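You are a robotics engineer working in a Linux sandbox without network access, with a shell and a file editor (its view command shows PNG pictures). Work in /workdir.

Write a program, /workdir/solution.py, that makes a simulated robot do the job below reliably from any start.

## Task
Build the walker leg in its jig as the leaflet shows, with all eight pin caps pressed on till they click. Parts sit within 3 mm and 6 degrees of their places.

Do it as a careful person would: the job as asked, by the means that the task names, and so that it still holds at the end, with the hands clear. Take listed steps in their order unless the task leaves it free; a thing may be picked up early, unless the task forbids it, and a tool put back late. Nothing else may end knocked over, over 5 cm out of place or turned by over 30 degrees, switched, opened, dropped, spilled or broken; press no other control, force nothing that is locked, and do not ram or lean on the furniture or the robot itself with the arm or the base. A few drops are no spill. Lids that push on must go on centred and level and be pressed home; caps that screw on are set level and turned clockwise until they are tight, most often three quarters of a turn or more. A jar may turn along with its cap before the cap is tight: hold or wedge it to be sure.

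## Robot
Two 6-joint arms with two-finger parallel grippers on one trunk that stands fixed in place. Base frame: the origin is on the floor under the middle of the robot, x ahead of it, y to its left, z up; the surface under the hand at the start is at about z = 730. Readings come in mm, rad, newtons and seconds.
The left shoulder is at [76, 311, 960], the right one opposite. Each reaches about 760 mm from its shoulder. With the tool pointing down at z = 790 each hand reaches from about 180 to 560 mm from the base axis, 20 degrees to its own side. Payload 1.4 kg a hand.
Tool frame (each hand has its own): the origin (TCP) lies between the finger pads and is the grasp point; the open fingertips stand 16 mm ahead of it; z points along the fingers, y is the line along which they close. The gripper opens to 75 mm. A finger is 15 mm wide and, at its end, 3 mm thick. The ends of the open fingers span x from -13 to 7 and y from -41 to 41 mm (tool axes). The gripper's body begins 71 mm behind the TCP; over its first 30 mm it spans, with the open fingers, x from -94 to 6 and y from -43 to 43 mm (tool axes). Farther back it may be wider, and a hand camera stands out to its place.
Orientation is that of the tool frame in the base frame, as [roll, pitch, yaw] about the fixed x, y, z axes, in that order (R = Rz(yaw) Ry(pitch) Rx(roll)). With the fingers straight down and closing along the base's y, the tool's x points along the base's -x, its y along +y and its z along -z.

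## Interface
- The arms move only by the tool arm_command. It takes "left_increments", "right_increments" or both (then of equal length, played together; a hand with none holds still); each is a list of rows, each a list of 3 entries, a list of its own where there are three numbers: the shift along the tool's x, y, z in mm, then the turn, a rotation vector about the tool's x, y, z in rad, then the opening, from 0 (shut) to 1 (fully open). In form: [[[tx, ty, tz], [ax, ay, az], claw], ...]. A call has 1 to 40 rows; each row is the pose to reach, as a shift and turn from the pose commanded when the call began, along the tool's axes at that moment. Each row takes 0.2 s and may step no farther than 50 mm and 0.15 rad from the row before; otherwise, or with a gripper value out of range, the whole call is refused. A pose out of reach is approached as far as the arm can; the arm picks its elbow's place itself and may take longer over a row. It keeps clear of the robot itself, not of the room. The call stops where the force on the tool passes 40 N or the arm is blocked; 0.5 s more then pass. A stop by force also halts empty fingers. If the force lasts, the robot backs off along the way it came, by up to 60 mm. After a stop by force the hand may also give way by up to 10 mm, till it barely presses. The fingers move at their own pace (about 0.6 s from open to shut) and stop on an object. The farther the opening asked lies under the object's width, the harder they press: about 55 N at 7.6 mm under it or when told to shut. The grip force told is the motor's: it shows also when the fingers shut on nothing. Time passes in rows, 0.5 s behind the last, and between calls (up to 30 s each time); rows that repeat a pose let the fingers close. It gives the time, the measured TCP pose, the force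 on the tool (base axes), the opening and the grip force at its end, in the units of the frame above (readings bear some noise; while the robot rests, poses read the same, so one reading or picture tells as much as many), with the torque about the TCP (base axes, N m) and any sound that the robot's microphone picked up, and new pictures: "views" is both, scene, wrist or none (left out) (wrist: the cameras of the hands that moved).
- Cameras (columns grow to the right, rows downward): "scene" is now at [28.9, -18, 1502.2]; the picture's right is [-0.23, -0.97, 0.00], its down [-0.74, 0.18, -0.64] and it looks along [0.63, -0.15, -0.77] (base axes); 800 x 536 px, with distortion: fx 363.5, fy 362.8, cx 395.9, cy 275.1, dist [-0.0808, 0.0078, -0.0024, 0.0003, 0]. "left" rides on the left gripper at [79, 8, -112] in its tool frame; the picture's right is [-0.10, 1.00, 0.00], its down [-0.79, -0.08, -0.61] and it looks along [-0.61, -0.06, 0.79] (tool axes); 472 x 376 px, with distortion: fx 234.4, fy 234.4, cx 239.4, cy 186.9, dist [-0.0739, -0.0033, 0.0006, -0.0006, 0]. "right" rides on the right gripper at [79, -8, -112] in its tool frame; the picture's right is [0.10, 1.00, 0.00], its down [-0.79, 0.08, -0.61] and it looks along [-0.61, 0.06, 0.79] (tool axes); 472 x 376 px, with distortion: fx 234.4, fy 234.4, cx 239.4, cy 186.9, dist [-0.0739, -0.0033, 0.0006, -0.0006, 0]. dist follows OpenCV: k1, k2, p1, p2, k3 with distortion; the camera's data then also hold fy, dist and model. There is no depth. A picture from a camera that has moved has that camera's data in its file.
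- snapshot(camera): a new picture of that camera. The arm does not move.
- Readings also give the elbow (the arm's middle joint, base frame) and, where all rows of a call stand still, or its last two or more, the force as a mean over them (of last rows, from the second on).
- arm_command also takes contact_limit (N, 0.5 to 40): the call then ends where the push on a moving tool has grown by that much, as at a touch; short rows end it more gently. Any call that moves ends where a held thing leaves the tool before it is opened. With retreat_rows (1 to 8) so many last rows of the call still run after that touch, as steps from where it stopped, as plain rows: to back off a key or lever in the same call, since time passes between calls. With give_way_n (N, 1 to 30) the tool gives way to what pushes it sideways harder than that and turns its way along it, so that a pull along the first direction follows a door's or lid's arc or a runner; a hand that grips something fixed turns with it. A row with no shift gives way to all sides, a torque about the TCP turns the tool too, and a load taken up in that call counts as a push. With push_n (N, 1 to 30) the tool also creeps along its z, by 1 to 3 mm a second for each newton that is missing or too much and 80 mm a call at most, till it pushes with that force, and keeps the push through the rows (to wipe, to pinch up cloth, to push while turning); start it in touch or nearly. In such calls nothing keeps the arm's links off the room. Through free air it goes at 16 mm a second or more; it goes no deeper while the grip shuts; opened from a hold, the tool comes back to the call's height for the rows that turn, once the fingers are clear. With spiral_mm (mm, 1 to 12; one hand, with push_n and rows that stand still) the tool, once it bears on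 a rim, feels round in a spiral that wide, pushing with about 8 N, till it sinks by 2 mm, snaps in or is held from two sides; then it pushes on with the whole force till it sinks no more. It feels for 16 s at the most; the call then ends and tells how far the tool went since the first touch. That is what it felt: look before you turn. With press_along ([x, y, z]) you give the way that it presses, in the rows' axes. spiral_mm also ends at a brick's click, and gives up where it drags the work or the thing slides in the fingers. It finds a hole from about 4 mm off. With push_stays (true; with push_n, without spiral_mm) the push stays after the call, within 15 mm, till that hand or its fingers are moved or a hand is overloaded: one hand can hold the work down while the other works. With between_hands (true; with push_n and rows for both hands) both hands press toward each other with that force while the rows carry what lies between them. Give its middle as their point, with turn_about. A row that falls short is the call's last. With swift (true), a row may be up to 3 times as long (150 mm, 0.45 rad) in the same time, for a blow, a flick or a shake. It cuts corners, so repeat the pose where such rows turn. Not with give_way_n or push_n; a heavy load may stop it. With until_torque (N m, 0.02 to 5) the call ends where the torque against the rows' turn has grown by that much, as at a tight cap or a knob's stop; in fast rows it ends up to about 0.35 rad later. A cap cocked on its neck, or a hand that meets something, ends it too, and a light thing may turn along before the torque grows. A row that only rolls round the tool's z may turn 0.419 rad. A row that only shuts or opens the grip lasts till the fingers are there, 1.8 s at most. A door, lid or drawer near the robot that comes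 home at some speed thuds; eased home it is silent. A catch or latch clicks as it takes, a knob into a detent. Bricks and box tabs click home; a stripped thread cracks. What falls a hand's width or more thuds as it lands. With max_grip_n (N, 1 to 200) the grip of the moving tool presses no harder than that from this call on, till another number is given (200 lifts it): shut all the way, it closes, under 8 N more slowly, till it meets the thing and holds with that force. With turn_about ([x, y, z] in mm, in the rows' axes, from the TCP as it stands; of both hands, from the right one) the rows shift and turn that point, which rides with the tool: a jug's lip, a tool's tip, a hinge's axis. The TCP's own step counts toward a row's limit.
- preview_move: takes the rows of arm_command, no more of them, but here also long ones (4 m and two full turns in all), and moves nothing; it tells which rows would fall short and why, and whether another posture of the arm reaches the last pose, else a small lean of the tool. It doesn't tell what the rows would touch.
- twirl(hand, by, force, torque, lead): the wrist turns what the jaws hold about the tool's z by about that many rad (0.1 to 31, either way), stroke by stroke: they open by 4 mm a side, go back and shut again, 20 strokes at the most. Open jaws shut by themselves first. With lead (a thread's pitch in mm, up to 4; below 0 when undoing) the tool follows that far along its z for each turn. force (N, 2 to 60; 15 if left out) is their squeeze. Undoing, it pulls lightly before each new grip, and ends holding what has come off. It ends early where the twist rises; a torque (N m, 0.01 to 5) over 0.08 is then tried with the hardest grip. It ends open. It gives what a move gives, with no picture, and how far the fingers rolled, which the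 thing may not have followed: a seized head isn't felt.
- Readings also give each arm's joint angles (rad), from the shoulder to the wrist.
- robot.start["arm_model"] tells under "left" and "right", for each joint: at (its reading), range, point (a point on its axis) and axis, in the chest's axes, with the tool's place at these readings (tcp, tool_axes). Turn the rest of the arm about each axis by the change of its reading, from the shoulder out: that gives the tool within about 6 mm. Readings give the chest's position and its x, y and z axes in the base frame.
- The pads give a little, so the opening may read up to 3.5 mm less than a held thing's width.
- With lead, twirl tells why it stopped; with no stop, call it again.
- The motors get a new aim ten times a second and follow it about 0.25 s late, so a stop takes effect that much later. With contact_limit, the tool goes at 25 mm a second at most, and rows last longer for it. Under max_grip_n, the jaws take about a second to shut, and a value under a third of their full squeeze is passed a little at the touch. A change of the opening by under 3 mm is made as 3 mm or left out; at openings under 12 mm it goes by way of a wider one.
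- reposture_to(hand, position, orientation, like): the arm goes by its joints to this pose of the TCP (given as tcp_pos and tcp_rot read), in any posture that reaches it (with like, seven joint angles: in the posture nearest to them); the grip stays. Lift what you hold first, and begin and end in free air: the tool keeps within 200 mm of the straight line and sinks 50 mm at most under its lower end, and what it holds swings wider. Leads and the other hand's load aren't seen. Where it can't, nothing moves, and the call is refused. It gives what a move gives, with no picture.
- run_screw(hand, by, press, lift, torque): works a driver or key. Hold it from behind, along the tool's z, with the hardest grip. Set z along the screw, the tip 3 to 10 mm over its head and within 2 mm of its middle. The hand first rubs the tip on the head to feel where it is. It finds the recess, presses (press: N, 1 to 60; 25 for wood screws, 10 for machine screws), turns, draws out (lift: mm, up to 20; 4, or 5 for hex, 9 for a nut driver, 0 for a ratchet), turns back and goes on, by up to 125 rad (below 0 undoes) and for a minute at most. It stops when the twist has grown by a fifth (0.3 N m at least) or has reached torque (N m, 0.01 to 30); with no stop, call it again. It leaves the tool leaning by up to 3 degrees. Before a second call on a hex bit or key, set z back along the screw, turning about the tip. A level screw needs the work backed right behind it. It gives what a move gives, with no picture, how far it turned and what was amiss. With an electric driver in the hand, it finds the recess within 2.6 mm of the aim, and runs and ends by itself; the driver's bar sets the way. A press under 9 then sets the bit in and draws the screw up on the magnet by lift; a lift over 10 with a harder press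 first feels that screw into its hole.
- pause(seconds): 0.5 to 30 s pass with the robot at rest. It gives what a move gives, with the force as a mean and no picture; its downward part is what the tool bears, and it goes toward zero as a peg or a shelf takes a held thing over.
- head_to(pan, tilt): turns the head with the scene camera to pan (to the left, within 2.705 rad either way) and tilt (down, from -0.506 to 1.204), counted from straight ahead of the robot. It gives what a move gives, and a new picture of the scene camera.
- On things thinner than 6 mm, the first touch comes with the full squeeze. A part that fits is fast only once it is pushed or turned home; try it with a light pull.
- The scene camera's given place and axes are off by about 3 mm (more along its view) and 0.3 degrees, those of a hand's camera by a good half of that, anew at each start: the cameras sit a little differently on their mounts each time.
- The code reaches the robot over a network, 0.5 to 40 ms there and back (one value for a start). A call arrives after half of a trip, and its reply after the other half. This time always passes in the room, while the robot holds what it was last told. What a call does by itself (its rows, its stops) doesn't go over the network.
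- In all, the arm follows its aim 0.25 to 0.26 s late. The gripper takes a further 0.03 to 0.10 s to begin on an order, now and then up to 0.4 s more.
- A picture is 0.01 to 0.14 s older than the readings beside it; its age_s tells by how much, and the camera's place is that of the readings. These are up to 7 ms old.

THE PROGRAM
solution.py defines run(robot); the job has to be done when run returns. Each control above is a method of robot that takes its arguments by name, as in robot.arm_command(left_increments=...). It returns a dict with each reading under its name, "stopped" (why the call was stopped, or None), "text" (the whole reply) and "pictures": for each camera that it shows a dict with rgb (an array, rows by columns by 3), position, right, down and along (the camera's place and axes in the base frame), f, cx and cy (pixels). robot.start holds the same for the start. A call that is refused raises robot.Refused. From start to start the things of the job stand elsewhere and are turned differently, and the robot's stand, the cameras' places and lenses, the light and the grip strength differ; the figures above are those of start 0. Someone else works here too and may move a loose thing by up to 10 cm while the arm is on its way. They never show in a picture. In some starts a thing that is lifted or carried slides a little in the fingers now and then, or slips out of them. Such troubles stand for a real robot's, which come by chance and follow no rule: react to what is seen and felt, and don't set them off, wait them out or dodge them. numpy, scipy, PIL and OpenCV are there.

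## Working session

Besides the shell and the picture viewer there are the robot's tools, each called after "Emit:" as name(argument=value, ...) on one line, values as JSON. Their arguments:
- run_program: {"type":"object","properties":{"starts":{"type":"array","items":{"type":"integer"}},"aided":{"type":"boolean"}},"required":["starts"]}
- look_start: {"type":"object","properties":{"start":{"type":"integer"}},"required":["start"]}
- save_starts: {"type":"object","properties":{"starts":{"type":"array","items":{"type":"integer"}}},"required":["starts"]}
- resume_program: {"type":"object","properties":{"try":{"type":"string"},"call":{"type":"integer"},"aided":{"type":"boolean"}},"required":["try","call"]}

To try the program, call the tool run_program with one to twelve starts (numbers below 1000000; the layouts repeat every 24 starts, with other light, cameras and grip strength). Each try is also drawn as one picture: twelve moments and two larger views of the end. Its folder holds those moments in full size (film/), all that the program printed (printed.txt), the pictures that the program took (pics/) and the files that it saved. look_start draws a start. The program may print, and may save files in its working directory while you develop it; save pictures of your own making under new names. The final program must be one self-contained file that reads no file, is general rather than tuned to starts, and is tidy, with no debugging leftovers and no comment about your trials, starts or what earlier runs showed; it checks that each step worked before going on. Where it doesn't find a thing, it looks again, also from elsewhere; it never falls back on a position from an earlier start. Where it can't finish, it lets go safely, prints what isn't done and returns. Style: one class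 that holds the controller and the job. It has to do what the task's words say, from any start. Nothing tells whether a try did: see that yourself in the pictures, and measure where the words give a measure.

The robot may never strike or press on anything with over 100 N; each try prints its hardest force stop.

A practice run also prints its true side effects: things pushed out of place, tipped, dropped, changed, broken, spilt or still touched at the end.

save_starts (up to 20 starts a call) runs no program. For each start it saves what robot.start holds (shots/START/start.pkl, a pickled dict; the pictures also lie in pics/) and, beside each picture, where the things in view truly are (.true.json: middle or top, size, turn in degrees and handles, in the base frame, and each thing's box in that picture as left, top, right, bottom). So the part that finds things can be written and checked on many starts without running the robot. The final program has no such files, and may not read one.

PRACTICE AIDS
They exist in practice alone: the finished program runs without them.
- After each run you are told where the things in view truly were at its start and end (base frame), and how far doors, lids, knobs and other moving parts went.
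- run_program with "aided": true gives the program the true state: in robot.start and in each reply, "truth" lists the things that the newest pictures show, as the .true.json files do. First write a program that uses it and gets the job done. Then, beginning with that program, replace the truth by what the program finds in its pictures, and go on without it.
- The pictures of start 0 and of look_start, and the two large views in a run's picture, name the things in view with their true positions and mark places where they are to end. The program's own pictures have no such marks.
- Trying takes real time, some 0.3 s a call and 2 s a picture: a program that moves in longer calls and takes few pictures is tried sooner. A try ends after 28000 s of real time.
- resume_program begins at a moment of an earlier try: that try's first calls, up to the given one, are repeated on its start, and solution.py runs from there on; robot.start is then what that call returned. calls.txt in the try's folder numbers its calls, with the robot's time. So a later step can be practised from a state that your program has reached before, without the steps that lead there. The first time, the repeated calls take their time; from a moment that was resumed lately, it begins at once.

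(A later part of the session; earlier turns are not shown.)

```bash
cd /workdir && cat src/70_seeing.py src/80_planning.py
```

```text
    # ------------------------------------------------------------ seeing the jig

    def look(self, arm):
        reply = self.robot.snapshot(camera=arm.name)
        self.heard += str(reply.get('heard') or '')
        view = make_view(reply['pictures'][arm.name])
        view.T = self.camera(arm)
        mask_hand(view, self.tool(arm), arm.width, 2 if arm.held else 4)
        return view

    def standing(self):
        return [(body, self.jig @ T) for body, T in self.built]

    def survey(self):
        """Parks the arms and finds the board, the jig and leads to the loose parts with the head camera."""
        for arm in self.arms:
            self.park(arm)
        for pan, tilt in ((0.0, 1.05), (0.25, 0.95), (-0.25, 1.15)):
            view = make_view(self.robot.head_to(pan=pan, tilt=tilt)['pictures']['scene'])
            board = find_board(view)
            jig = None if board is None else find_jig(view, board, self.built)
            if jig is not None:
                break
        else:
            raise Setback('the jig was not found')
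        if self.jig is None:
            self.jig, self.board, self.rough_board = jig, board, board
        elif norm(gap(self.jig, jig) * [1, 1, 1, 150, 150, 150]) > 8:
            self.log('JIG MOVED', gap(self.jig, jig))
            self.jig, self.jig_doubt = jig, np.array([25, 25, 4e-4])
        self.note_bare(view)
        self.leads = find_leads(view, window(board, board[:2, 3], BOARD_SIZE / 2 + 130), board, self.standing(), self.wanted())
        self.leads = [lead for lead in self.leads if not self.explained(lead, self.loose)]
        self.log('survey ' + ' '.join('%s%s%.2f' % (lead.name, lead.xy.round(), lead.score) for lead in self.leads if lead.score > 0.3))

    def learn(self, arm, miss, noise):
        """Corrects the arm's errors and the jig's pose by a measurement, miss(errors, jig), unless it is too unlikely."""
        def jig(state):
            return nudged(self.jig, np.r_[state[30:32], 0, 0, 0, state[32]])

        state = before = np.r_[arm.error, 0, 0, 0]
        doubt = np.diag(np.r_[np.zeros(30), self.jig_doubt])
        doubt[:30, :30] = arm.doubt
        for _ in range(3):
            r, *others = (miss(s[:30], jig(s)) for s in (state, *(state + 1e-5 * np.eye(33))))
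            J = (np.array(others) - r).T / 1e-5
            S = J @ doubt @ J.T + noise
            gain = doubt @ J.T @ np.linalg.inv(S)
            r = r + J @ (before - state)
            state = before - gain @ r
        self.chi = r @ np.linalg.solve(S, r)  # DEBUG
        if r @ np.linalg.solve(S, r) > 16 + 4 * len(r):
            return False
        doubt -= gain @ S @ gain.T
        arm.error, arm.doubt, self.jig, self.jig_doubt = state[:30], doubt[:30, :30], jig(state), np.diag(doubt)[30:]
        return True

    def sight_jig(self, arm, view, search=False):
        """Finds the jig in a hand camera's picture; learns the arm's errors from it, and how the jig has shifted."""
        others = [(arm.held.kind.body, self.carried(arm))] if arm.held else []
        if search:
            starts = [slide(view, self.built, self.jig @ pose(R=about(2, a)), 40)[0] for a in np.radians([-6, -3, 0, 3, 6])]
            found = max((fit(view, self.built, T, belief(15, 0.1), (9, 9) + COARSE, others) for T in starts + [self.jig]), key=lambda f: f.score)
        else:
            found = fit(view, self.built, self.jig, belief(3, 0.015), (5, 4) + FINE, others)
        view.matched = found.score if found.count >= 40 else 1.0
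        view.jig = 'jig %.2f n%d' % (found.score, found.count)  # DEBUG
        if found.score < 0.3 or found.count < 40:
            return False
        seen = inv(view.T) @ found.T
        learnt = self.learn(arm, lambda error, jig: gap(jig, self.camera(arm, error) @ seen), 1.5 * np.linalg.inv(found.info))
        view.jig += ' chi%.0f' % self.chi  # DEBUG
        view.T = self.camera(arm)
        return learnt

    def regain_jig(self, arm):
        """Looks for the jig where it may have been pushed to: from above it, and then with the head."""
        for _ in range(2):
            self.jig_doubt = self.jig_doubt + [100, 100, 2e-3]
            T, cost = self.vantages(arm, apply(self.jig, [(0, 0, 15)])[0], 280)
            self.travel(arm, T[cost.argmin()])
            view = self.look(arm)
            if self.sight_jig(arm, view, search=True):
                self.log('regained ' + view.jig)
                return
            self.survey()
        raise Setback('the jig is lost')

    def vantages(self, arm, target, far):
        """Tool poses from which the hand's camera has a point in clear view from so far or farther, and a cost for each."""
        *turns, extra = grid(np.arange(24) * np.pi / 12, np.linspace(-0.4, 0.8, 7), (-0.4, -0.2, 0, 0.2, 0.4), (0, 45, 100)).T
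        R = tool_turn(*turns)
        T = pose(target - R @ arm.mount[:3, 3] - (far + extra)[:, None] * (R @ SIGHT), R)
        cost = posture_cost(arm.side, arm.error, T, 0, 0.3) + ((np.arccos(-R[:, 2] @ SIGHT) - 0.45) / 0.35) ** 2
        cost += np.maximum(40 - trunk_gap(T), 0) / 10 + extra / 25
        return T, np.where(np.min(hand_room(self.relief(floor=BOARD + 20), T, OPEN), 0) > 22, cost, np.inf)

    def use(self, arm):
        """Makes an arm the one that works: the other goes out of the way, and its own errors are learnt."""
        if self.busy not in (None, arm):
            self.park(self.busy)
        self.busy = arm
        if not arm.calibrated:
            self.calibrate(arm)

    def calibrate(self, arm):
        """Looks at the jig from far, then in postures that differ as much as may be."""
        centre, arm.claw, sightings = apply(self.jig, [(0, 0, 15)])[0], 1.0, 0
        T, cost = self.vantages(arm, centre, 310)
        poses = [T[cost.argmin()]]
        T, cost = self.vantages(arm, centre, 235)
        T = T[cost < cost.min() + 2.2]
        q = joints_for(arm.side, T, arm.error, TYPICAL_LOAD) * [1, 1, 1, 1, 1.3, 0.45]
        chosen = [norm(q - q.mean(0)).argmin()]
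        for _ in range(6):
            chosen.append(norm(q[:, None] - q[chosen]).min(1).argmax())
        for T in poses + [T[i] for i in chosen[:1] + sorted(chosen[1:], key=lambda i: q[i, 5])]:
            self.travel(arm, T)
            view = self.look(arm)
            sightings += self.sight_jig(arm, view, search=True)
            self.note_bare(view)
            self.log('cal %s %d %s' % (arm.name, sightings, view.jig))
        arm.calibrated = sightings > 3
        if not arm.calibrated:
            arm.error, arm.doubt = ERROR_MEAN.copy(), np.diag(ERROR_SPREAD ** 2)
            self.survey()
            raise Setback('the jig was not seen')

    def check_grip(self, arm, view, first=False):
        """Finds how the part sits in the fingers, and whether it has slid since the first look."""
        held, axes = arm.held, self.tool(arm)[:3, :3]
        body, T, cap = [(held.kind.body, np.eye(4))], view.T @ held.anchor, held.kind.name == 'cap'
        prior = belief((1, 2, 1), (0.01, 0.02, 0.02), axes) if first or not cap else belief((0.3, 0.3, 0.6), 0.01, T[:3, :3])
        found = fit(view, body, T, prior, (5, 4) * first + FINE, self.standing(), self.carried(arm))
        if found.score < 0.85 * held.score:
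            prior = belief((0.4, 0.4, 4), 0.01, T[:3, :3]) if cap else belief((5, 2, 4), (0.02, 0.2, 0.02), axes)
            pad = self.tool(arm) @ pose(PAD)
            starts = [shifted(T, d * Z) for d in (0, -4, 3)]
            if not cap:
                starts += [pad @ pose(R=about(1, a)) @ inv(pad) @ T for a in (-0.15, 0.15)] + [shifted(T, d * axes[:, 0]) for d in (-5, 5)]
            slid = max((fit(view, body, T, prior, COARSE[2 * cap:], self.standing(), start) for start in starts), key=lambda f: f.score)
            self.log('  slid? %.2f -> %.2f' % (found.score, slid.score), gap(self.grip(arm), inv(self.tool(arm)) @ slid.T))
            if slid.score > found.score + 0.1:
                found, first = slid, True
        held.seen = inv(view.T) @ found.T
        if first:
            held.anchor, held.score = held.seen, max(found.score, 0.65)
        return found.score

    # ------------------------------------------------------------ finding parts

    def wanted(self):
        return [name for name in self.kinds if self.open_seats(name)]

    def note_bare(self, view):
        tint, shown, _ = from_above(view, CELLS, BOARD)
        self.bare[shown] = cv2.blur(np.float32(greenness(tint)), (3, 3))[shown] > 0.4

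    def explained(self, lead, things):
        return any(thing.name == lead.name and norm(thing.xy - lead.xy) < 10 + 0.3 * thing.kind.radius for thing in things)

    def inspect(self, target, unlike=None):
        """Looks closely at a place, if need be unlike an earlier view, and takes stock there."""
        options = []
        for arm in self.arms:
            T, cost = self.vantages(arm, np.r_[target.xy, BOARD + 5], 205)
            cost += 0.4 * np.abs(joints_for(arm.side, T, arm.error, TYPICAL_LOAD) - arm.q).max(1) * (arm is self.busy)
            cost += 1.5 * (arm is not self.busy) - arm.side * np.clip(target.xy[1] / 60, -2, 2)
            if unlike is not None:
                cost += 4 * np.exp(-norm(T[:, :3, :3] @ SIGHT - unlike.T[:3, :3] @ arm.mount[:3, :3].T @ SIGHT) ** 2 / 0.25)
            options.append((cost.min(), arm, T[cost.argmin()]))
        cost, arm, T = min(options, key=lambda option: option[0])
        self.leads = [lead for lead in self.leads if lead is not target]
        if cost == np.inf:
            self.loose = [thing for thing in self.loose if thing is not target]
            return None
        self.use(arm)
        arm.claw = 1.0
        self.travel(arm, T)
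        view = self.look(arm)
        self.sight_jig(arm, view)
        self.take_stock(view, target)
        return view

    def take_stock(self, view, target):
        """Makes out the parts about a target, and forgets what the picture does not bear out."""
        standing = self.standing()
        found = fit(view, [(SHAPES['board'], np.eye(4))], self.rough_board, belief((5, 5, 1), (0.002, 0.002, 0.008)), COARSE, standing)
        self.board = levelled(found.T, BOARD) if found.score > 0.3 else self.rough_board
        platforms = [(self.board, BOARD_SIZE, BOARD, TABLE), (self.jig, JIG_SIZE, BOARD + JIG_TOP, BOARD)]
        self.note_bare(view)

        def in_view(item):
            ring = np.c_[circle(*item.xy, 0.7 * self.kinds[item.name].radius + 6, 8), np.full(8, BOARD + 7)]
            return norm(item.xy - target.xy) < 110 and at(view.free, project(view, ring)).all()

        finds = [refind(view, thing, 4, standing) for thing in self.loose if in_view(thing) or thing is target]
        finds = [thing for thing in finds if thing.merit > CREDIBLE[thing.name] + 0.1]
        leads = find_leads(view, window(self.board, target.xy, 190), self.board, standing, self.wanted())
        leads = [lead for lead in leads if lead.score > 0.25 and norm(lead.xy - target.xy) < 110 and not self.explained(lead, finds)]
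        if not any(lead.name == target.name and norm(lead.xy - target.xy) < 8 for lead in leads):
            leads.append(target)
        for lead in leads:
            kind = self.kinds[lead.name]
            usual = lead.name in ('hip', 'knee', 'foot') and lead.name not in self.upset
            finds += identify(view, kind, lead.xy, kind.rests[:1] if usual else kind.rests, platforms, standing)[:1]
        self.log('stock %s %s %s: ' % (target.name, target.xy.round(), view.jig) + ' '.join('%s%s%.2f/%d' % (t.name, t.xy.round(), t.merit, np.degrees(np.arccos(min(t.T[2, 2], 1)))) for t in finds if t.merit > 0.3))
        for thing in finds:
            thing.fresh = norm(thing.xy - target.xy) < 50
        finds = [thing for thing in finds if thing.merit > CREDIBLE[thing.name]]
        finds += [thing for thing in self.loose if not in_view(thing) and thing is not target]
        self.loose = []
        for thing in sorted(finds, key=lambda thing: {'cap': 0.45, 'sole': 0.2}.get(thing.name, 0) - thing.merit):
            if not any(overlap(thing, other) for other in self.loose):
                self.loose.append(thing)
        self.leads = [lead for lead in self.leads if not self.explained(lead, self.loose) and not (in_view(lead) and norm(lead.xy - target.xy) < 60)]
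        self.log('', None, view, None, 'stock')

    def promise(self, item):
        """How likely a thing or a lead is to yield the wanted part with little trouble."""
        worth = item.merit + 0.15 * item.fresh if hasattr(item, 'merit') else 0.65 * min(item.score, 1)
        failures = sum(norm(T[:2, 3] - item.xy) < 30 for T in self.shunned)
        return worth - 0.1 * failures + (0.08 * np.tanh(self.busy.side * item.xy[1] / 80) if self.busy else 0)

    def find(self, name):
        """A loose part of a kind, just seen from close by. Looks at what is known, then with the head, then all over the board."""
        for thing in self.loose:
            thing.fresh = False
        for stage in ('known', 'head', 'sweep'):
            if stage == 'head':
                self.survey()
                self.upset.add(name)
            if stage == 'sweep':
                places = apply(self.board, grid(np.linspace(-360, 360, 7), (-150, 0, 150), [0]))
                self.leads += [Record(name=name, xy=p[:2], score=0.2) for p in places]
            view, looks = None, 0
            while options := [item for item in self.loose + self.leads if item.name == name]:
                best = max(options, key=self.promise)
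                fresh = getattr(best, 'fresh', False)
                if fresh and (best.merit > CREDIBLE[name] + 0.1 or looks > 2):
                    return best
                if stage == 'known' and self.promise(best) < 0.2:
                    break
                view, looks = self.inspect(best, view if fresh else None), looks + 1
        raise Missing('no %s was found' % name)

    # ------------------------------------------------------------ planning

    def open_seats(self, name):
        return [seat for seat in self.seats if seat.name == name and not seat.filled]

    def relief(self, without=None, floor=0.0):
        """The heights of all that stands on the table. What is beside and behind the board, as the leaflet, is taken to be tall."""
        def box(x, y):
            return grid(x, y)[[0, 2, 3, 1]]

        if self.board is None:
            return relief_of([(box((150, 950), (-750, 750)), BOARD + 50)])
        bodies = [(SHAPES['board'], self.board), *self.standing(), *[(thing.kind.body, thing.T) for thing in self.loose if thing is not without]]
        patches = [patch for body, T in bodies for patch in patches_of(body, T)]
        parts = np.vstack([apply(thing.T, thing.kind.body.hull) for thing in self.loose] + [self.board[:3, 3]])
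        back = max(patches[0][0][:, 0].max() + 45, parts[:, 0].max() + 18)
        for side in (1, -1):
            edge = max((side * patches[0][0][:, 1]).max() + 70, (side * parts[:, 1]).max() + 35)
            patches.append((box((150, 950), (side * edge, side * 750)), TABLE + 40))
        patches += [(box((back + rise / 5, 950), (-750, 750)), TABLE + rise + 20) for rise in range(0, 240, 20)]
        return relief_of(patches + [(box((150, 950), (-750, 750)), floor)] * (floor > 0))

    def grasp_costs(self, arm, relief, places, grasps, widths, rise, care=1.0, slack=0.0):
        """For each grasp, its least cost over the places that the part may have, and the number of that place."""
        T = places[:, None] @ grasps
        cost = posture_cost(arm.side, arm.error, T, rise, care)
        cost[T[..., 2, 3] - 16 * np.abs(T[..., 2, 2]) + slack < TABLE] = np.inf
        k = np.nonzero(np.isfinite(cost))
        T = T[k]
        cost[k] += room_cost(relief, T, widths[k[1]], slack)
        for bad in self.shunned:
            cost[k] += 2.5 * np.exp(((T[:, :3, :3] * bad[:3, :3]).sum((1, 2)) - 3) / 0.3 - (norm(T[:, :3, 3] - bad[:3, 3]) / 25) ** 2)
        return cost.min(0), cost.argmin(0)

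    def homes(self, kind):
        """All the poses in the jig's frame that a part of a kind may still be given, and the seat of each."""
        pairs = [(seat.T @ S, seat) for seat in self.open_seats(kind.name) for S in kind.symmetries]
        return np.array([T for T, _ in pairs]), [seat for _, seat in pairs]

    def goal_costs(self, arm, relief, kind, grasps, widths):
        places = shifted(self.jig @ self.homes(kind)[0], SOLE_PROUD * Z * (kind.name == 'sole'))
        return self.grasp_costs(arm, relief, places, grasps, widths, 45, 1.5, 3.0 if arm.held else 0.0)

    def spots(self, relief, kind):
        """Poses on the board, in several turns, round which there is room for a part."""
        p = grid(np.arange(260, 620, 20), np.arange(-340, 341, 20), [BOARD])
        free = self.bare & (np.abs(at(relief.sharp, relief_pixels(CELLS)) - BOARD) < 0.5)
        room = CELL * at(cv2.distanceTransform(np.uint8(free), cv2.DIST_L2, 3), (p[:, 1::-1] - CELLS[0, 0, ::-1]) / CELL)
        p = p[room > min(kind.radius + (30 if kind.name == 'cap' else 10), room.max() - 6)]
        return pose(p[::len(p) // 30 + 1, None], about(2, np.arange(24) * np.pi / 12)).reshape(-1, 4, 4)

    def route(self, kind, holds, relief, direct=True):
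        """Chooses among the holds (arm, grasps, widths, costs) and says where the part goes next, or gives None.

        The plan holds the arm, the number of the grasp, and either a seat and the part's pose in the jig's frame
        or no seat and the pose in which the part is laid down to be gripped anew.
        """
        best, detour = Record(cost=np.inf), REGRASP_COST * (1 + self.regrasps)
        homes, seats = self.homes(kind)
        for arm, grasps, widths, costs in holds if direct else ():
            cost, k = self.goal_costs(arm, relief, kind, grasps, widths)
            i = (cost + costs).argmin()
            if cost[i] + costs[i] < best.cost:
                best = Record(cost=cost[i] + costs[i], arm=arm, index=i, place=homes[k[i]], seat=seats[k[i]])
        if best.cost < detour + min(hold[3].min() for hold in holds):
            return best
        spots = self.spots(relief, kind)
        finals = [(arm, kind.costs + self.goal_costs(arm, relief, kind, kind.grasps, kind.widths)[0]) for arm in self.arms]

        def at_spots(arm, attitude, grasps, widths, costs, slack=0.0):
            """The cheapest grasp at each spot, and its cost."""
            costs = costs + room_cost(FLAT, attitude @ grasps, widths, slack)
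            few = cheapest_of_each_turn(grasps, costs)
            if not len(few):
                return np.zeros(len(spots), int), np.full(len(spots), np.inf)
            cost = posture_cost(arm.side, arm.error, spots[:, None] @ (attitude @ grasps[few]), 45) + costs[few]
            return few[cost.argmin(1)], cost.min(1)

        onward = {}
        for release, rest, penalty in kind.lays:
            key = rest.tobytes()
            if key not in onward:
                ahead = np.min([at_spots(arm, rest @ S, kind.grasps, kind.widths, costs)[1]
                                for arm, costs in finals for S in kind.symmetries[:1 if kind.name == 'cap' else None]], 0)
                onward[key] = np.minimum(ahead, 30 + 10 * (rest[2, 2] < 0.5) + norm(spots[:, :2, 3] - [380, 0]) / 50)
            for arm, grasps, widths, costs in holds:
                raised, slack = shifted(release, 1.5 * Z), 3.0 if arm.held else 0.0
                index, cost = at_spots(arm, raised, grasps, widths, costs, slack)
                cost += onward[key] + penalty + detour
                for j in np.argsort(cost)[:40]:
                    if cost[j] >= best.cost:
                        break
                    if np.isfinite(room_cost(relief, spots[j] @ raised @ grasps[index[j]], widths[index[j]], slack)):
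                        best = Record(cost=cost[j], arm=arm, index=index[j], place=spots[j] @ raised, rest=spots[j] @ rest, seat=None)
        return best if best.cost < np.inf else None

    def plan_pick(self, thing):
        """The route for a loose part, with the tool's pose on it and the width between the fingers."""
        kind, relief, holds, tools = thing.kind, self.relief(thing), [], {}
        for arm in self.arms:
            places = thing.T @ kind.symmetries
            cost, place = self.grasp_costs(arm, relief, places, kind.grasps, kind.widths, 40)
            k = np.flatnonzero(np.isfinite(cost))
            if len(k):
                holds.append((arm, kind.grasps[k], kind.widths[k], cost[k] + kind.costs[k] + 0.7 * (arm is not self.busy)))
                tools[arm.name] = places[place[k]] @ kind.grasps[k], kind.widths[k]
        plan = self.route(kind, holds, relief) if holds else None
        if plan:
            plan.tool, plan.width = (a[plan.index] for a in tools[plan.arm.name])
            plan.opening = plan.width + (TIGHT_PLAY if cramped(relief, plan.tool, plan.width + AMPLE_PLAY) else AMPLE_PLAY)
        return plan
```

```bash
cd /workdir && cat src/90_steps.py; cat dev/harness.py dev/full.py
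```

```text
    # ------------------------------------------------------------ handling

    def bear(self, arm, grip, steps, point=(0, 0, 0)):
        """Takes what sits at grip in the hand through steps of (its pose, the force that it exerts at a point of it, rows)."""
        try:
            self.play(arm, [(self.steer(arm, T @ inv(grip), force, apply(T, [point])[0]), rows) for T, force, rows in steps])
        except Setback as setback:  # a stop against the work does no harm, and what came of it is looked at next
            self.log('STOP in bear: %s' % setback)
            self.play(arm, [(arm.q, 2)])

    def confirm_hold(self, arm):
        """Gives the part up as fallen if the fingers no longer have it."""
        held = arm.held
        if abs(arm.width - held.width + 1) > 4.5:
            self.log('width %.1f of %.1f' % (arm.width, held.width))
            self.leads.append(Record(name=held.kind.name, xy=apply(self.carried(arm), [held.kind.centre])[0, :2], score=0.9))
            self.upset.add(held.kind.name)
            self.release(arm)
            raise Setback('the %s is not in the fingers as it should be' % held.kind.name)

    def pick(self, thing):
        plan = self.plan_pick(thing)
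        if plan is None:
            self.shunned.append(thing.T)
            raise Setback('there is no way to take the %s' % thing.name)
        arm, inner = plan.arm, inv(thing.T) @ plan.tool
        self.log('PICK %s %s %s cost %.1f lean %.0f w %.0f %s' % (thing.name, thing.xy.round(), arm.name, plan.cost, np.degrees(np.arccos(min(1, -plan.tool[2, 2]))), plan.width, 'seat' if plan.seat else 'LAY'))
        self.use(arm)
        arm.claw = 1.0
        self.hover(arm, plan.tool, 30)
        self.shunned.append(plan.tool)
        for spread, height in ((5, 13), (2, 0)):
            view = self.look(arm)
            found = refind(view, thing, spread, self.standing(), 0.7)
            self.log('  refind %.2f' % found.merit, gap(thing.T, found.T))
            if found.merit < CREDIBLE[thing.name] - 0.1:
                self.log('', None, view, None, 'lost')
                self.lift(arm, 30)
                raise Setback('the %s is not where it was' % thing.name)
            thing.T, arm.claw = found.T, min(1.0, plan.opening / OPEN)
            self.lower(arm, thing.T @ inner, height)
        for again in (True, False):
            off = gap(thing.T @ inner, self.tool(arm))
            self.log('  at %.0f' % (plan.opening - plan.width), off)
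            if off[2] < 2.2 + (not again) and norm(off[:2]) < 3.5:
                break
            if not again:
                self.lift(arm, 40)
                raise Setback('the fingers met something beside the %s' % thing.name)
            self.lower(arm, thing.T @ inner, 0)
        grip = inv(self.tool(arm)) @ thing.T
        grip[1, 3] = inv(inner)[1, 3]
        self.set_opening(arm, 0, 6)
        self.loose = [other for other in self.loose if other is not thing]
        seen = inv(nudged(arm.mount, arm.error[MOUNT])) @ grip
        arm.held = Record(kind=thing.kind, seen=seen, anchor=seen, width=plan.width, score=0.65, failures=0)
        self.confirm_hold(arm)
        self.shunned.pop()
        self.lift(arm, 40)
        self.confirm_hold(arm)
        view = self.look(arm)
        score = self.check_grip(arm, view, first=True)
        self.log('  grip %.2f w %.1f' % (score, arm.width), gap(grip, self.grip(arm)), view, arm, 'grip')
        if score > 0.5:  # the part sits midway between the fingers, which tells how the camera is mounted
            middle = apply(arm.held.seen @ inner, [PAD])
            self.learn(arm, lambda error, _: apply(nudged(arm.mount, error[MOUNT]), middle)[:, 1], np.array([[0.25]]))

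    def release(self, arm):
        """Takes the load off the part, opens the fingers and lifts them clear."""
        held, arm.held = arm.held, None
        self.play(arm, [(arm.q, 2)])
        self.set_opening(arm, max(held.width, arm.width) + TIGHT_PLAY + 1, 5)
        self.lift(arm, 50)

    def lay_down(self, arm, plan):
        kind = arm.held.kind
        self.hover(arm, plan.place @ inv(self.grip(arm)), 28)
        self.check_grip(arm, self.look(arm))
        for height in (10, -3):
            self.lower(arm, plan.place @ inv(self.grip(arm)), height)
        self.regrasps += 1
        self.loose.append(Record(kind=kind, name=kind.name, T=plan.rest, xy=plan.rest[:2, 3], merit=0.9, fresh=False))
        self.release(arm)

    def deliver(self, arm):
        """Takes the held part to its seat, or to where it can be gripped better."""
        held = arm.held
        hold = arm, inv(self.grip(arm))[None], np.array([held.width]), np.zeros(1)
        plan = self.route(held.kind, [hold], self.relief(), direct=held.failures < (2 if held.kind.name == 'cap' else 3))
        if plan is None:
            self.put_aside(arm)
        elif plan.seat is None:
            self.log('LAY %s cost %.1f' % (plan.place[:3, 3].round(), plan.cost))
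            self.lay_down(arm, plan)
        else:
            self.log('SEAT %s cost %.1f lean %.0f' % (plan.place[:2, 3].round(), plan.cost, np.degrees(np.arccos(min(1, -(plan.place @ inv(self.grip(arm)))[2, 2])))))
            self.insert(arm, plan.seat, plan.place)

    def put_aside(self, arm):
        """Sets the held part down, however it is held, on the nearest free spot."""
        kind, T = arm.held.kind, self.carried(arm)
        spots = self.spots(self.relief(), kind)
        places = spots @ resting(kind.body, T[:3, :3])
        place = places[np.minimum(posture_cost(arm.side, arm.error, places @ inv(self.grip(arm)), 45), 1e3).argmin()]
        self.upset.add(kind.name)
        self.log('ASIDE %s' % place[:3, 3].round())
        self.lay_down(arm, Record(place=shifted(place, 1.5 * Z), rest=place))

    # ------------------------------------------------------------ fitting

    def line_up(self, arm, first):
        """Brings the held part to just over a pose in the jig's frame, by sight of both."""
        for _ in range(2):
            self.hover(arm, self.jig @ first @ inv(self.grip(arm)), 26)
            for height in (13, 5):
                self.lower(arm, self.jig @ first @ inv(self.grip(arm)), height)
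                self.confirm_hold(arm)
                view = self.look(arm)
                seen = self.sight_jig(arm, view) or self.sight_jig(arm, view, search=True)
                score = self.check_grip(arm, view)
                self.log('  hover %d %s grip %.2f' % (height, view.jig, score), gap(self.jig @ first, self.carried(arm)))
                if not seen and view.matched < 0.3:
                    break
            else:
                return
            self.log('', None, view, arm, 'nojig')
            self.lift(arm, 30)
            self.regain_jig(arm)
        self.shunned.append(self.jig @ first @ inv(self.grip(arm)))
        raise Setback('the jig cannot be seen from over the seat')

    def insert(self, arm, seat, place):
        """Puts the held part into a seat, where it is to have a pose in the jig's frame."""
        held, entry = arm.held, ENTRIES[seat.name]
        firsts = np.array([first_touch(place, entry.depth, way) for way in entry.ways])
        k = (np.minimum(posture_cost(arm.side, arm.error, self.jig @ firsts @ inv(self.grip(arm)), 40), 50)
             + [2 * seat.tried.count(i) for i in range(len(firsts))]).argmin()
        seat.tried.append(k)
        self.line_up(arm, firsts[k])
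        way, first, home = entry.ways[k], self.jig @ firsts[k], self.jig @ place
        if way is STRAIGHT:
            steps = [(shifted(first, -2 * Z), 0 * Z, 3), (shifted(first, -2 * Z), -1.5 * Z, 2)]
            steps += [(shifted(first, -4 * Z), d - 2 * Z, 2) for d in (X, Y, -X, -Y)] + [(home, -3 * Z, 3)]
        else:
            side, down = home[:3, :3] @ way.toward, shifted(first, -3 * Z)
            within, home = shifted(first, 3.5 * side - 3.5 * Z), shifted(home, max(entry.depth - 9, 0) * Z)
            steps = [(down, 0 * Z, 3), (down, -1.5 * Z, 2), (within, 2.5 * side - 1.5 * Z, 5), (within, 2.5 * side - 1.5 * Z, 1), (home, 1.5 * side - 3 * Z, 5)]
        self.heard = ''
        self.bear(arm, self.grip(arm), steps + [(home, -entry.push * Z, 3), (home, -entry.push * Z, 1), (home, -2 * Z, 3)], way.low)
        self.jig_doubt = self.jig_doubt + [0.5, 0.5, 1e-5]
        self.confirm_hold(arm)
        view = self.look(arm)
        self.sight_jig(arm, view)
        score = self.check_grip(arm, view)
        off = gap(self.jig @ place, self.carried(arm))
        self.log('  pushed way %d %s grip %.2f' % (k, view.jig, score), off, view, arm, 'in')
        sunk = off[2] < entry.home and norm(off[:2]) < 3.5 and norm(off[3:5]) < 0.05 + 0.08 * (seat.name in ('cap', 'sole'))
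        if seat.name == 'cap' and (sunk or 'snap' in self.heard):
            sunk = self.click(arm, self.grip(arm), self.carried(arm)) or sunk
        if not sunk:
            held.failures += 1
            self.shunned.append(home @ inv(self.grip(arm)))
            self.lift(arm, entry.depth + 20)
            raise Setback('the %s did not go in' % seat.name)
        self.release(arm)
        self.secure(arm, seat, place)

    def click(self, arm, grip, T):
        """Presses what sits at grip in the hand, and is now at T, down harder and harder until a cap clicks."""
        for force in CLICK_FORCES:
            if 'snap' not in self.heard:
                self.bear(arm, grip, [(T, -force * Z, 7), (T, -force * Z, 2), (T, -2 * Z, 5)])
                self.log('  press %d heard %s' % (force, self.heard), gap(T, self.tool(arm) @ grip))
        return 'snap' in self.heard

    def poke(self, arm, point, force):
        """Presses down on a point with the tips of the shut fingers; with no force given, until a cap clicks."""
        tip = pose((1, 0, 16))
        R = tool_turn(*grid(np.arange(24) * np.pi / 12, (-0.15, 0, 0.2, 0.4, 0.6), (-0.2, 0, 0.2)).T)
        T = pose(point, R)
        cost = self.grasp_costs(arm, self.relief(), shifted(T, 6 * Z), inv(tip)[None], np.zeros(1), 40, 2.0)
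        T = T[cost[1][0]]
        if cost[0][0] == np.inf:
            return
        arm.claw = 0.0
        self.hover(arm, T @ inv(tip), 22)
        jig = self.jig
        self.sight_jig(arm, self.look(arm))
        T = self.jig @ inv(jig) @ T
        for height in (12, 5):
            self.lower(arm, T @ inv(tip), height)
        self.bear(arm, tip, [(T, -1 * Z, 4), (T, -(force or 4) * Z, 5), (T, -(force or 4) * Z, 2), (T, -2 * Z, 3)])
        self.log('  poked', gap(T, self.tool(arm) @ tip))
        if not force:
            self.click(arm, tip, T)
        arm.claw = 1.0
        self.lift(arm, 50)

    def judge(self, view, seat, place):
        """Fits a part at its seat; the find tells whether it sits as it should."""
        kind, home = self.kinds[seat.name], self.jig @ place
        starts = [home, shifted(home, 5 * Z)] + [shifted(home, 10 * Z)] * (ENTRIES[seat.name].depth > 10)
        prior = belief((2, 2, 4), 0.01 if seat.name == 'cap' else 0.05)
        fits = [fit(view, [(kind.body, np.eye(4))], T, prior, (4, 3) + FINE, self.standing()) for T in starts]
        found = max(fits, key=lambda f: f.score + 0.04 * (f is fits[0]))
        off = gap(home, found.T)
        self.log('  judge %s %s' % (' '.join('%.2f' % f.score for f in fits), view.jig), off, view, None, 'judge')
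        found.there = found.score > CREDIBLE[seat.name] and norm(off[:2]) < 5
        found.seated = found.there and norm(off[:3]) < 2.8 and norm(off[3:]) < 0.06
        return found

    def secure(self, arm, seat, place):
        """Checks a part that was let go in its seat, and presses it home if it needs that."""
        kind, view = self.kinds[seat.name], None
        for attempt in range(3):
            if seat.name != 'cap' or 'snap' not in self.heard:
                if attempt == 2:
                    T, cost = self.vantages(arm, (self.jig @ place)[:3, 3], 190)
                    self.travel(arm, T[cost.argmin()])
                view = self.look(arm)
                self.sight_jig(arm, view)
                found = self.judge(view, seat, place)
            if 'snap' in self.heard if seat.name == 'cap' else found.seated and (attempt or seat.name != 'sole'):
                seat.filled, self.regrasps = True, 0
                self.built.append((kind.body, place))
                self.log('DONE %s' % seat.name)
                return
            if attempt == 0 and (found.there or seat.name == 'sole'):
                top = (2, -13, 16) if seat.name == 'sole' else kind.centre * [1, 1, 2]
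                self.poke(arm, apply(found.T if found.there else self.jig @ place, [top])[0], None if seat.name == 'cap' else 6)
        xy = apply(found.T, [kind.centre])[0, :2]
        self.leads.append(Record(name=seat.name, xy=xy, score=0.9))
        if found.there:
            self.loose.append(Record(kind=kind, name=seat.name, T=found.T, xy=xy, merit=found.score, fresh=False))
        raise Setback('the %s does not sit right' % seat.name)

    # ------------------------------------------------------------ the job

    def recover(self):
        """After a setback: gets the working hand clear and finds out whether it still has its part."""
        arm = self.busy
        try:
            if arm and arm.held:
                self.set_opening(arm, 0)
                self.confirm_hold(arm)
            if arm and self.tool(arm)[2, 3] < BOARD + 60:
                self.lift(arm, 45)
        except Setback:
            pass

    def step(self, name):
        """One step toward filling a seat of a kind."""
        if self.jig is None:
            self.survey()
        elif self.busy and self.busy.held:
            self.deliver(self.busy)
        else:
            self.pick(self.find(name))

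    def build(self):
        """Fills the seats in the leaflet's order; gives up at a kind of part that keeps failing."""
        for name in [seat.name for seat in self.seats]:
            left, setbacks = len(self.open_seats(name)), 0
            while len(self.open_seats(name)) == left:
                if setbacks > 11 or self.regrasps > 6:
                    return
                try:
                    self.step(name)
                except (Setback, self.robot.Refused) as setback:
                    self.log('SETBACK %s' % setback)
                    setbacks += 4 if isinstance(setback, Missing) else 1
                    self.recover()

    def finish(self):
        """Sets down whatever is still held, takes the hands away and tells what is not done."""
        for arm in self.arms:
            for action in [self.put_aside] * bool(arm.held) + [self.park]:
                try:
                    action(arm)
                except (Setback, self.robot.Refused):
                    self.recover()
        missing = [seat.name for seat in self.seats if not seat.filled]
        print('Not done: %s.' % ', '.join(missing) if missing else 'The leg is built and all eight caps clicked.')


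def run(robot):
    builder = LegBuilder(robot)
    builder.build()
    builder.finish()


import pickle, time, traceback, os
np.set_printoptions(suppress=True, precision=2, linewidth=170)
def show(d): return '[%.1f %.1f %.1f|%.2f %.2f %.2f]' % (*d[:3], *np.degrees(d[3:]))
LIMIT_CALLS = 760
class Logged:
    def __init__(s, robot): s.r = robot; s.start = robot.start; s.Refused = robot.Refused; s.log = [('start', {}, robot.start)]; s.views = {}
    def __getattr__(s, name):
        def f(**k):
            if len(s.log) > LIMIT_CALLS: raise TimeoutError('calls')
            r = getattr(s.r, name)(**k); s.log.append((name, k, r)); return r
        return f
    def save(s):
        for i, (n, k, r) in enumerate(s.log):
            if r.get('pictures'): s.log[i] = (n, k, dict(r, pictures={c: dict(p, rgb=cv2.imencode('.png', p['rgb'])[1]) for c, p in r['pictures'].items()}))
        pickle.dump((s.log, s.views), open('log.pkl', 'wb'))
def truth(robot, name): 
    return [pose([*t['centre'][:2], t['foot_top_z'][0]], about(2, np.radians(t['yaw']))) for t in robot.start['truth'] if t['name'] == name]
def overlay(view, bodies, others=(), sc=3, name=None):
    im = cv2.resize((255 * (view.rgb[..., ::-1] / 255.) ** .7).astype(np.uint8), None, fx=sc, fy=sc, interpolation=cv2.INTER_CUBIC)
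    for i, b in enumerate(bodies):
        e = seen_edges(view, [b], [o for o in bodies if o is not b])
        for x, y in (project(view, e[:, :3]) + .5) * sc - .5: cv2.circle(im, (int(x * 16), int(y * 16)), 12, (255, 0, 255), -1, cv2.LINE_AA, 4)
    if name: cv2.imwrite(name + '.jpg', im[:270 * sc])
    return im
NAME={'hip block':'hip','knee block':'knee','foot block':'foot','foot sole':'sole','thigh link':'thigh','shin link':'shin','pin cap':'cap'}
def _log(self, tag, d=None, view=None, arm=None, what='v'):
    n = len(self.robot.log) - 1
    if tag:
        with open('dbg.txt', 'a') as f: print(n, tag, '' if d is None else show(d), file=f)
    if view is not None:
        bodies = self.standing() + ([(arm.held.kind.body, self.carried(arm))] if arm and arm.held else []) + [(t.kind.body, t.T) for t in self.loose]
        self.robot.views[n] = dict(T=view.T, free=np.packbits(view.free), what=what, bodies=[([k for k in SHAPES if SHAPES[k] is b][0], T) for b, T in bodies])
if 'LegBuilder' in globals(): LegBuilder.log = _log


def run(robot):
    robot = Logged(robot); b = LegBuilder(robot); t0 = time.process_time()
    try:
        b.build(); b.finish()
    except Exception:
        with open('dbg.txt', 'a') as f: traceback.print_exc(file=f)
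        print('EXCEPTION')
    b.log('END filled %d cpu %.0f' % (sum(s.filled for s in b.seats), time.process_time() - t0))
    robot.save()
```

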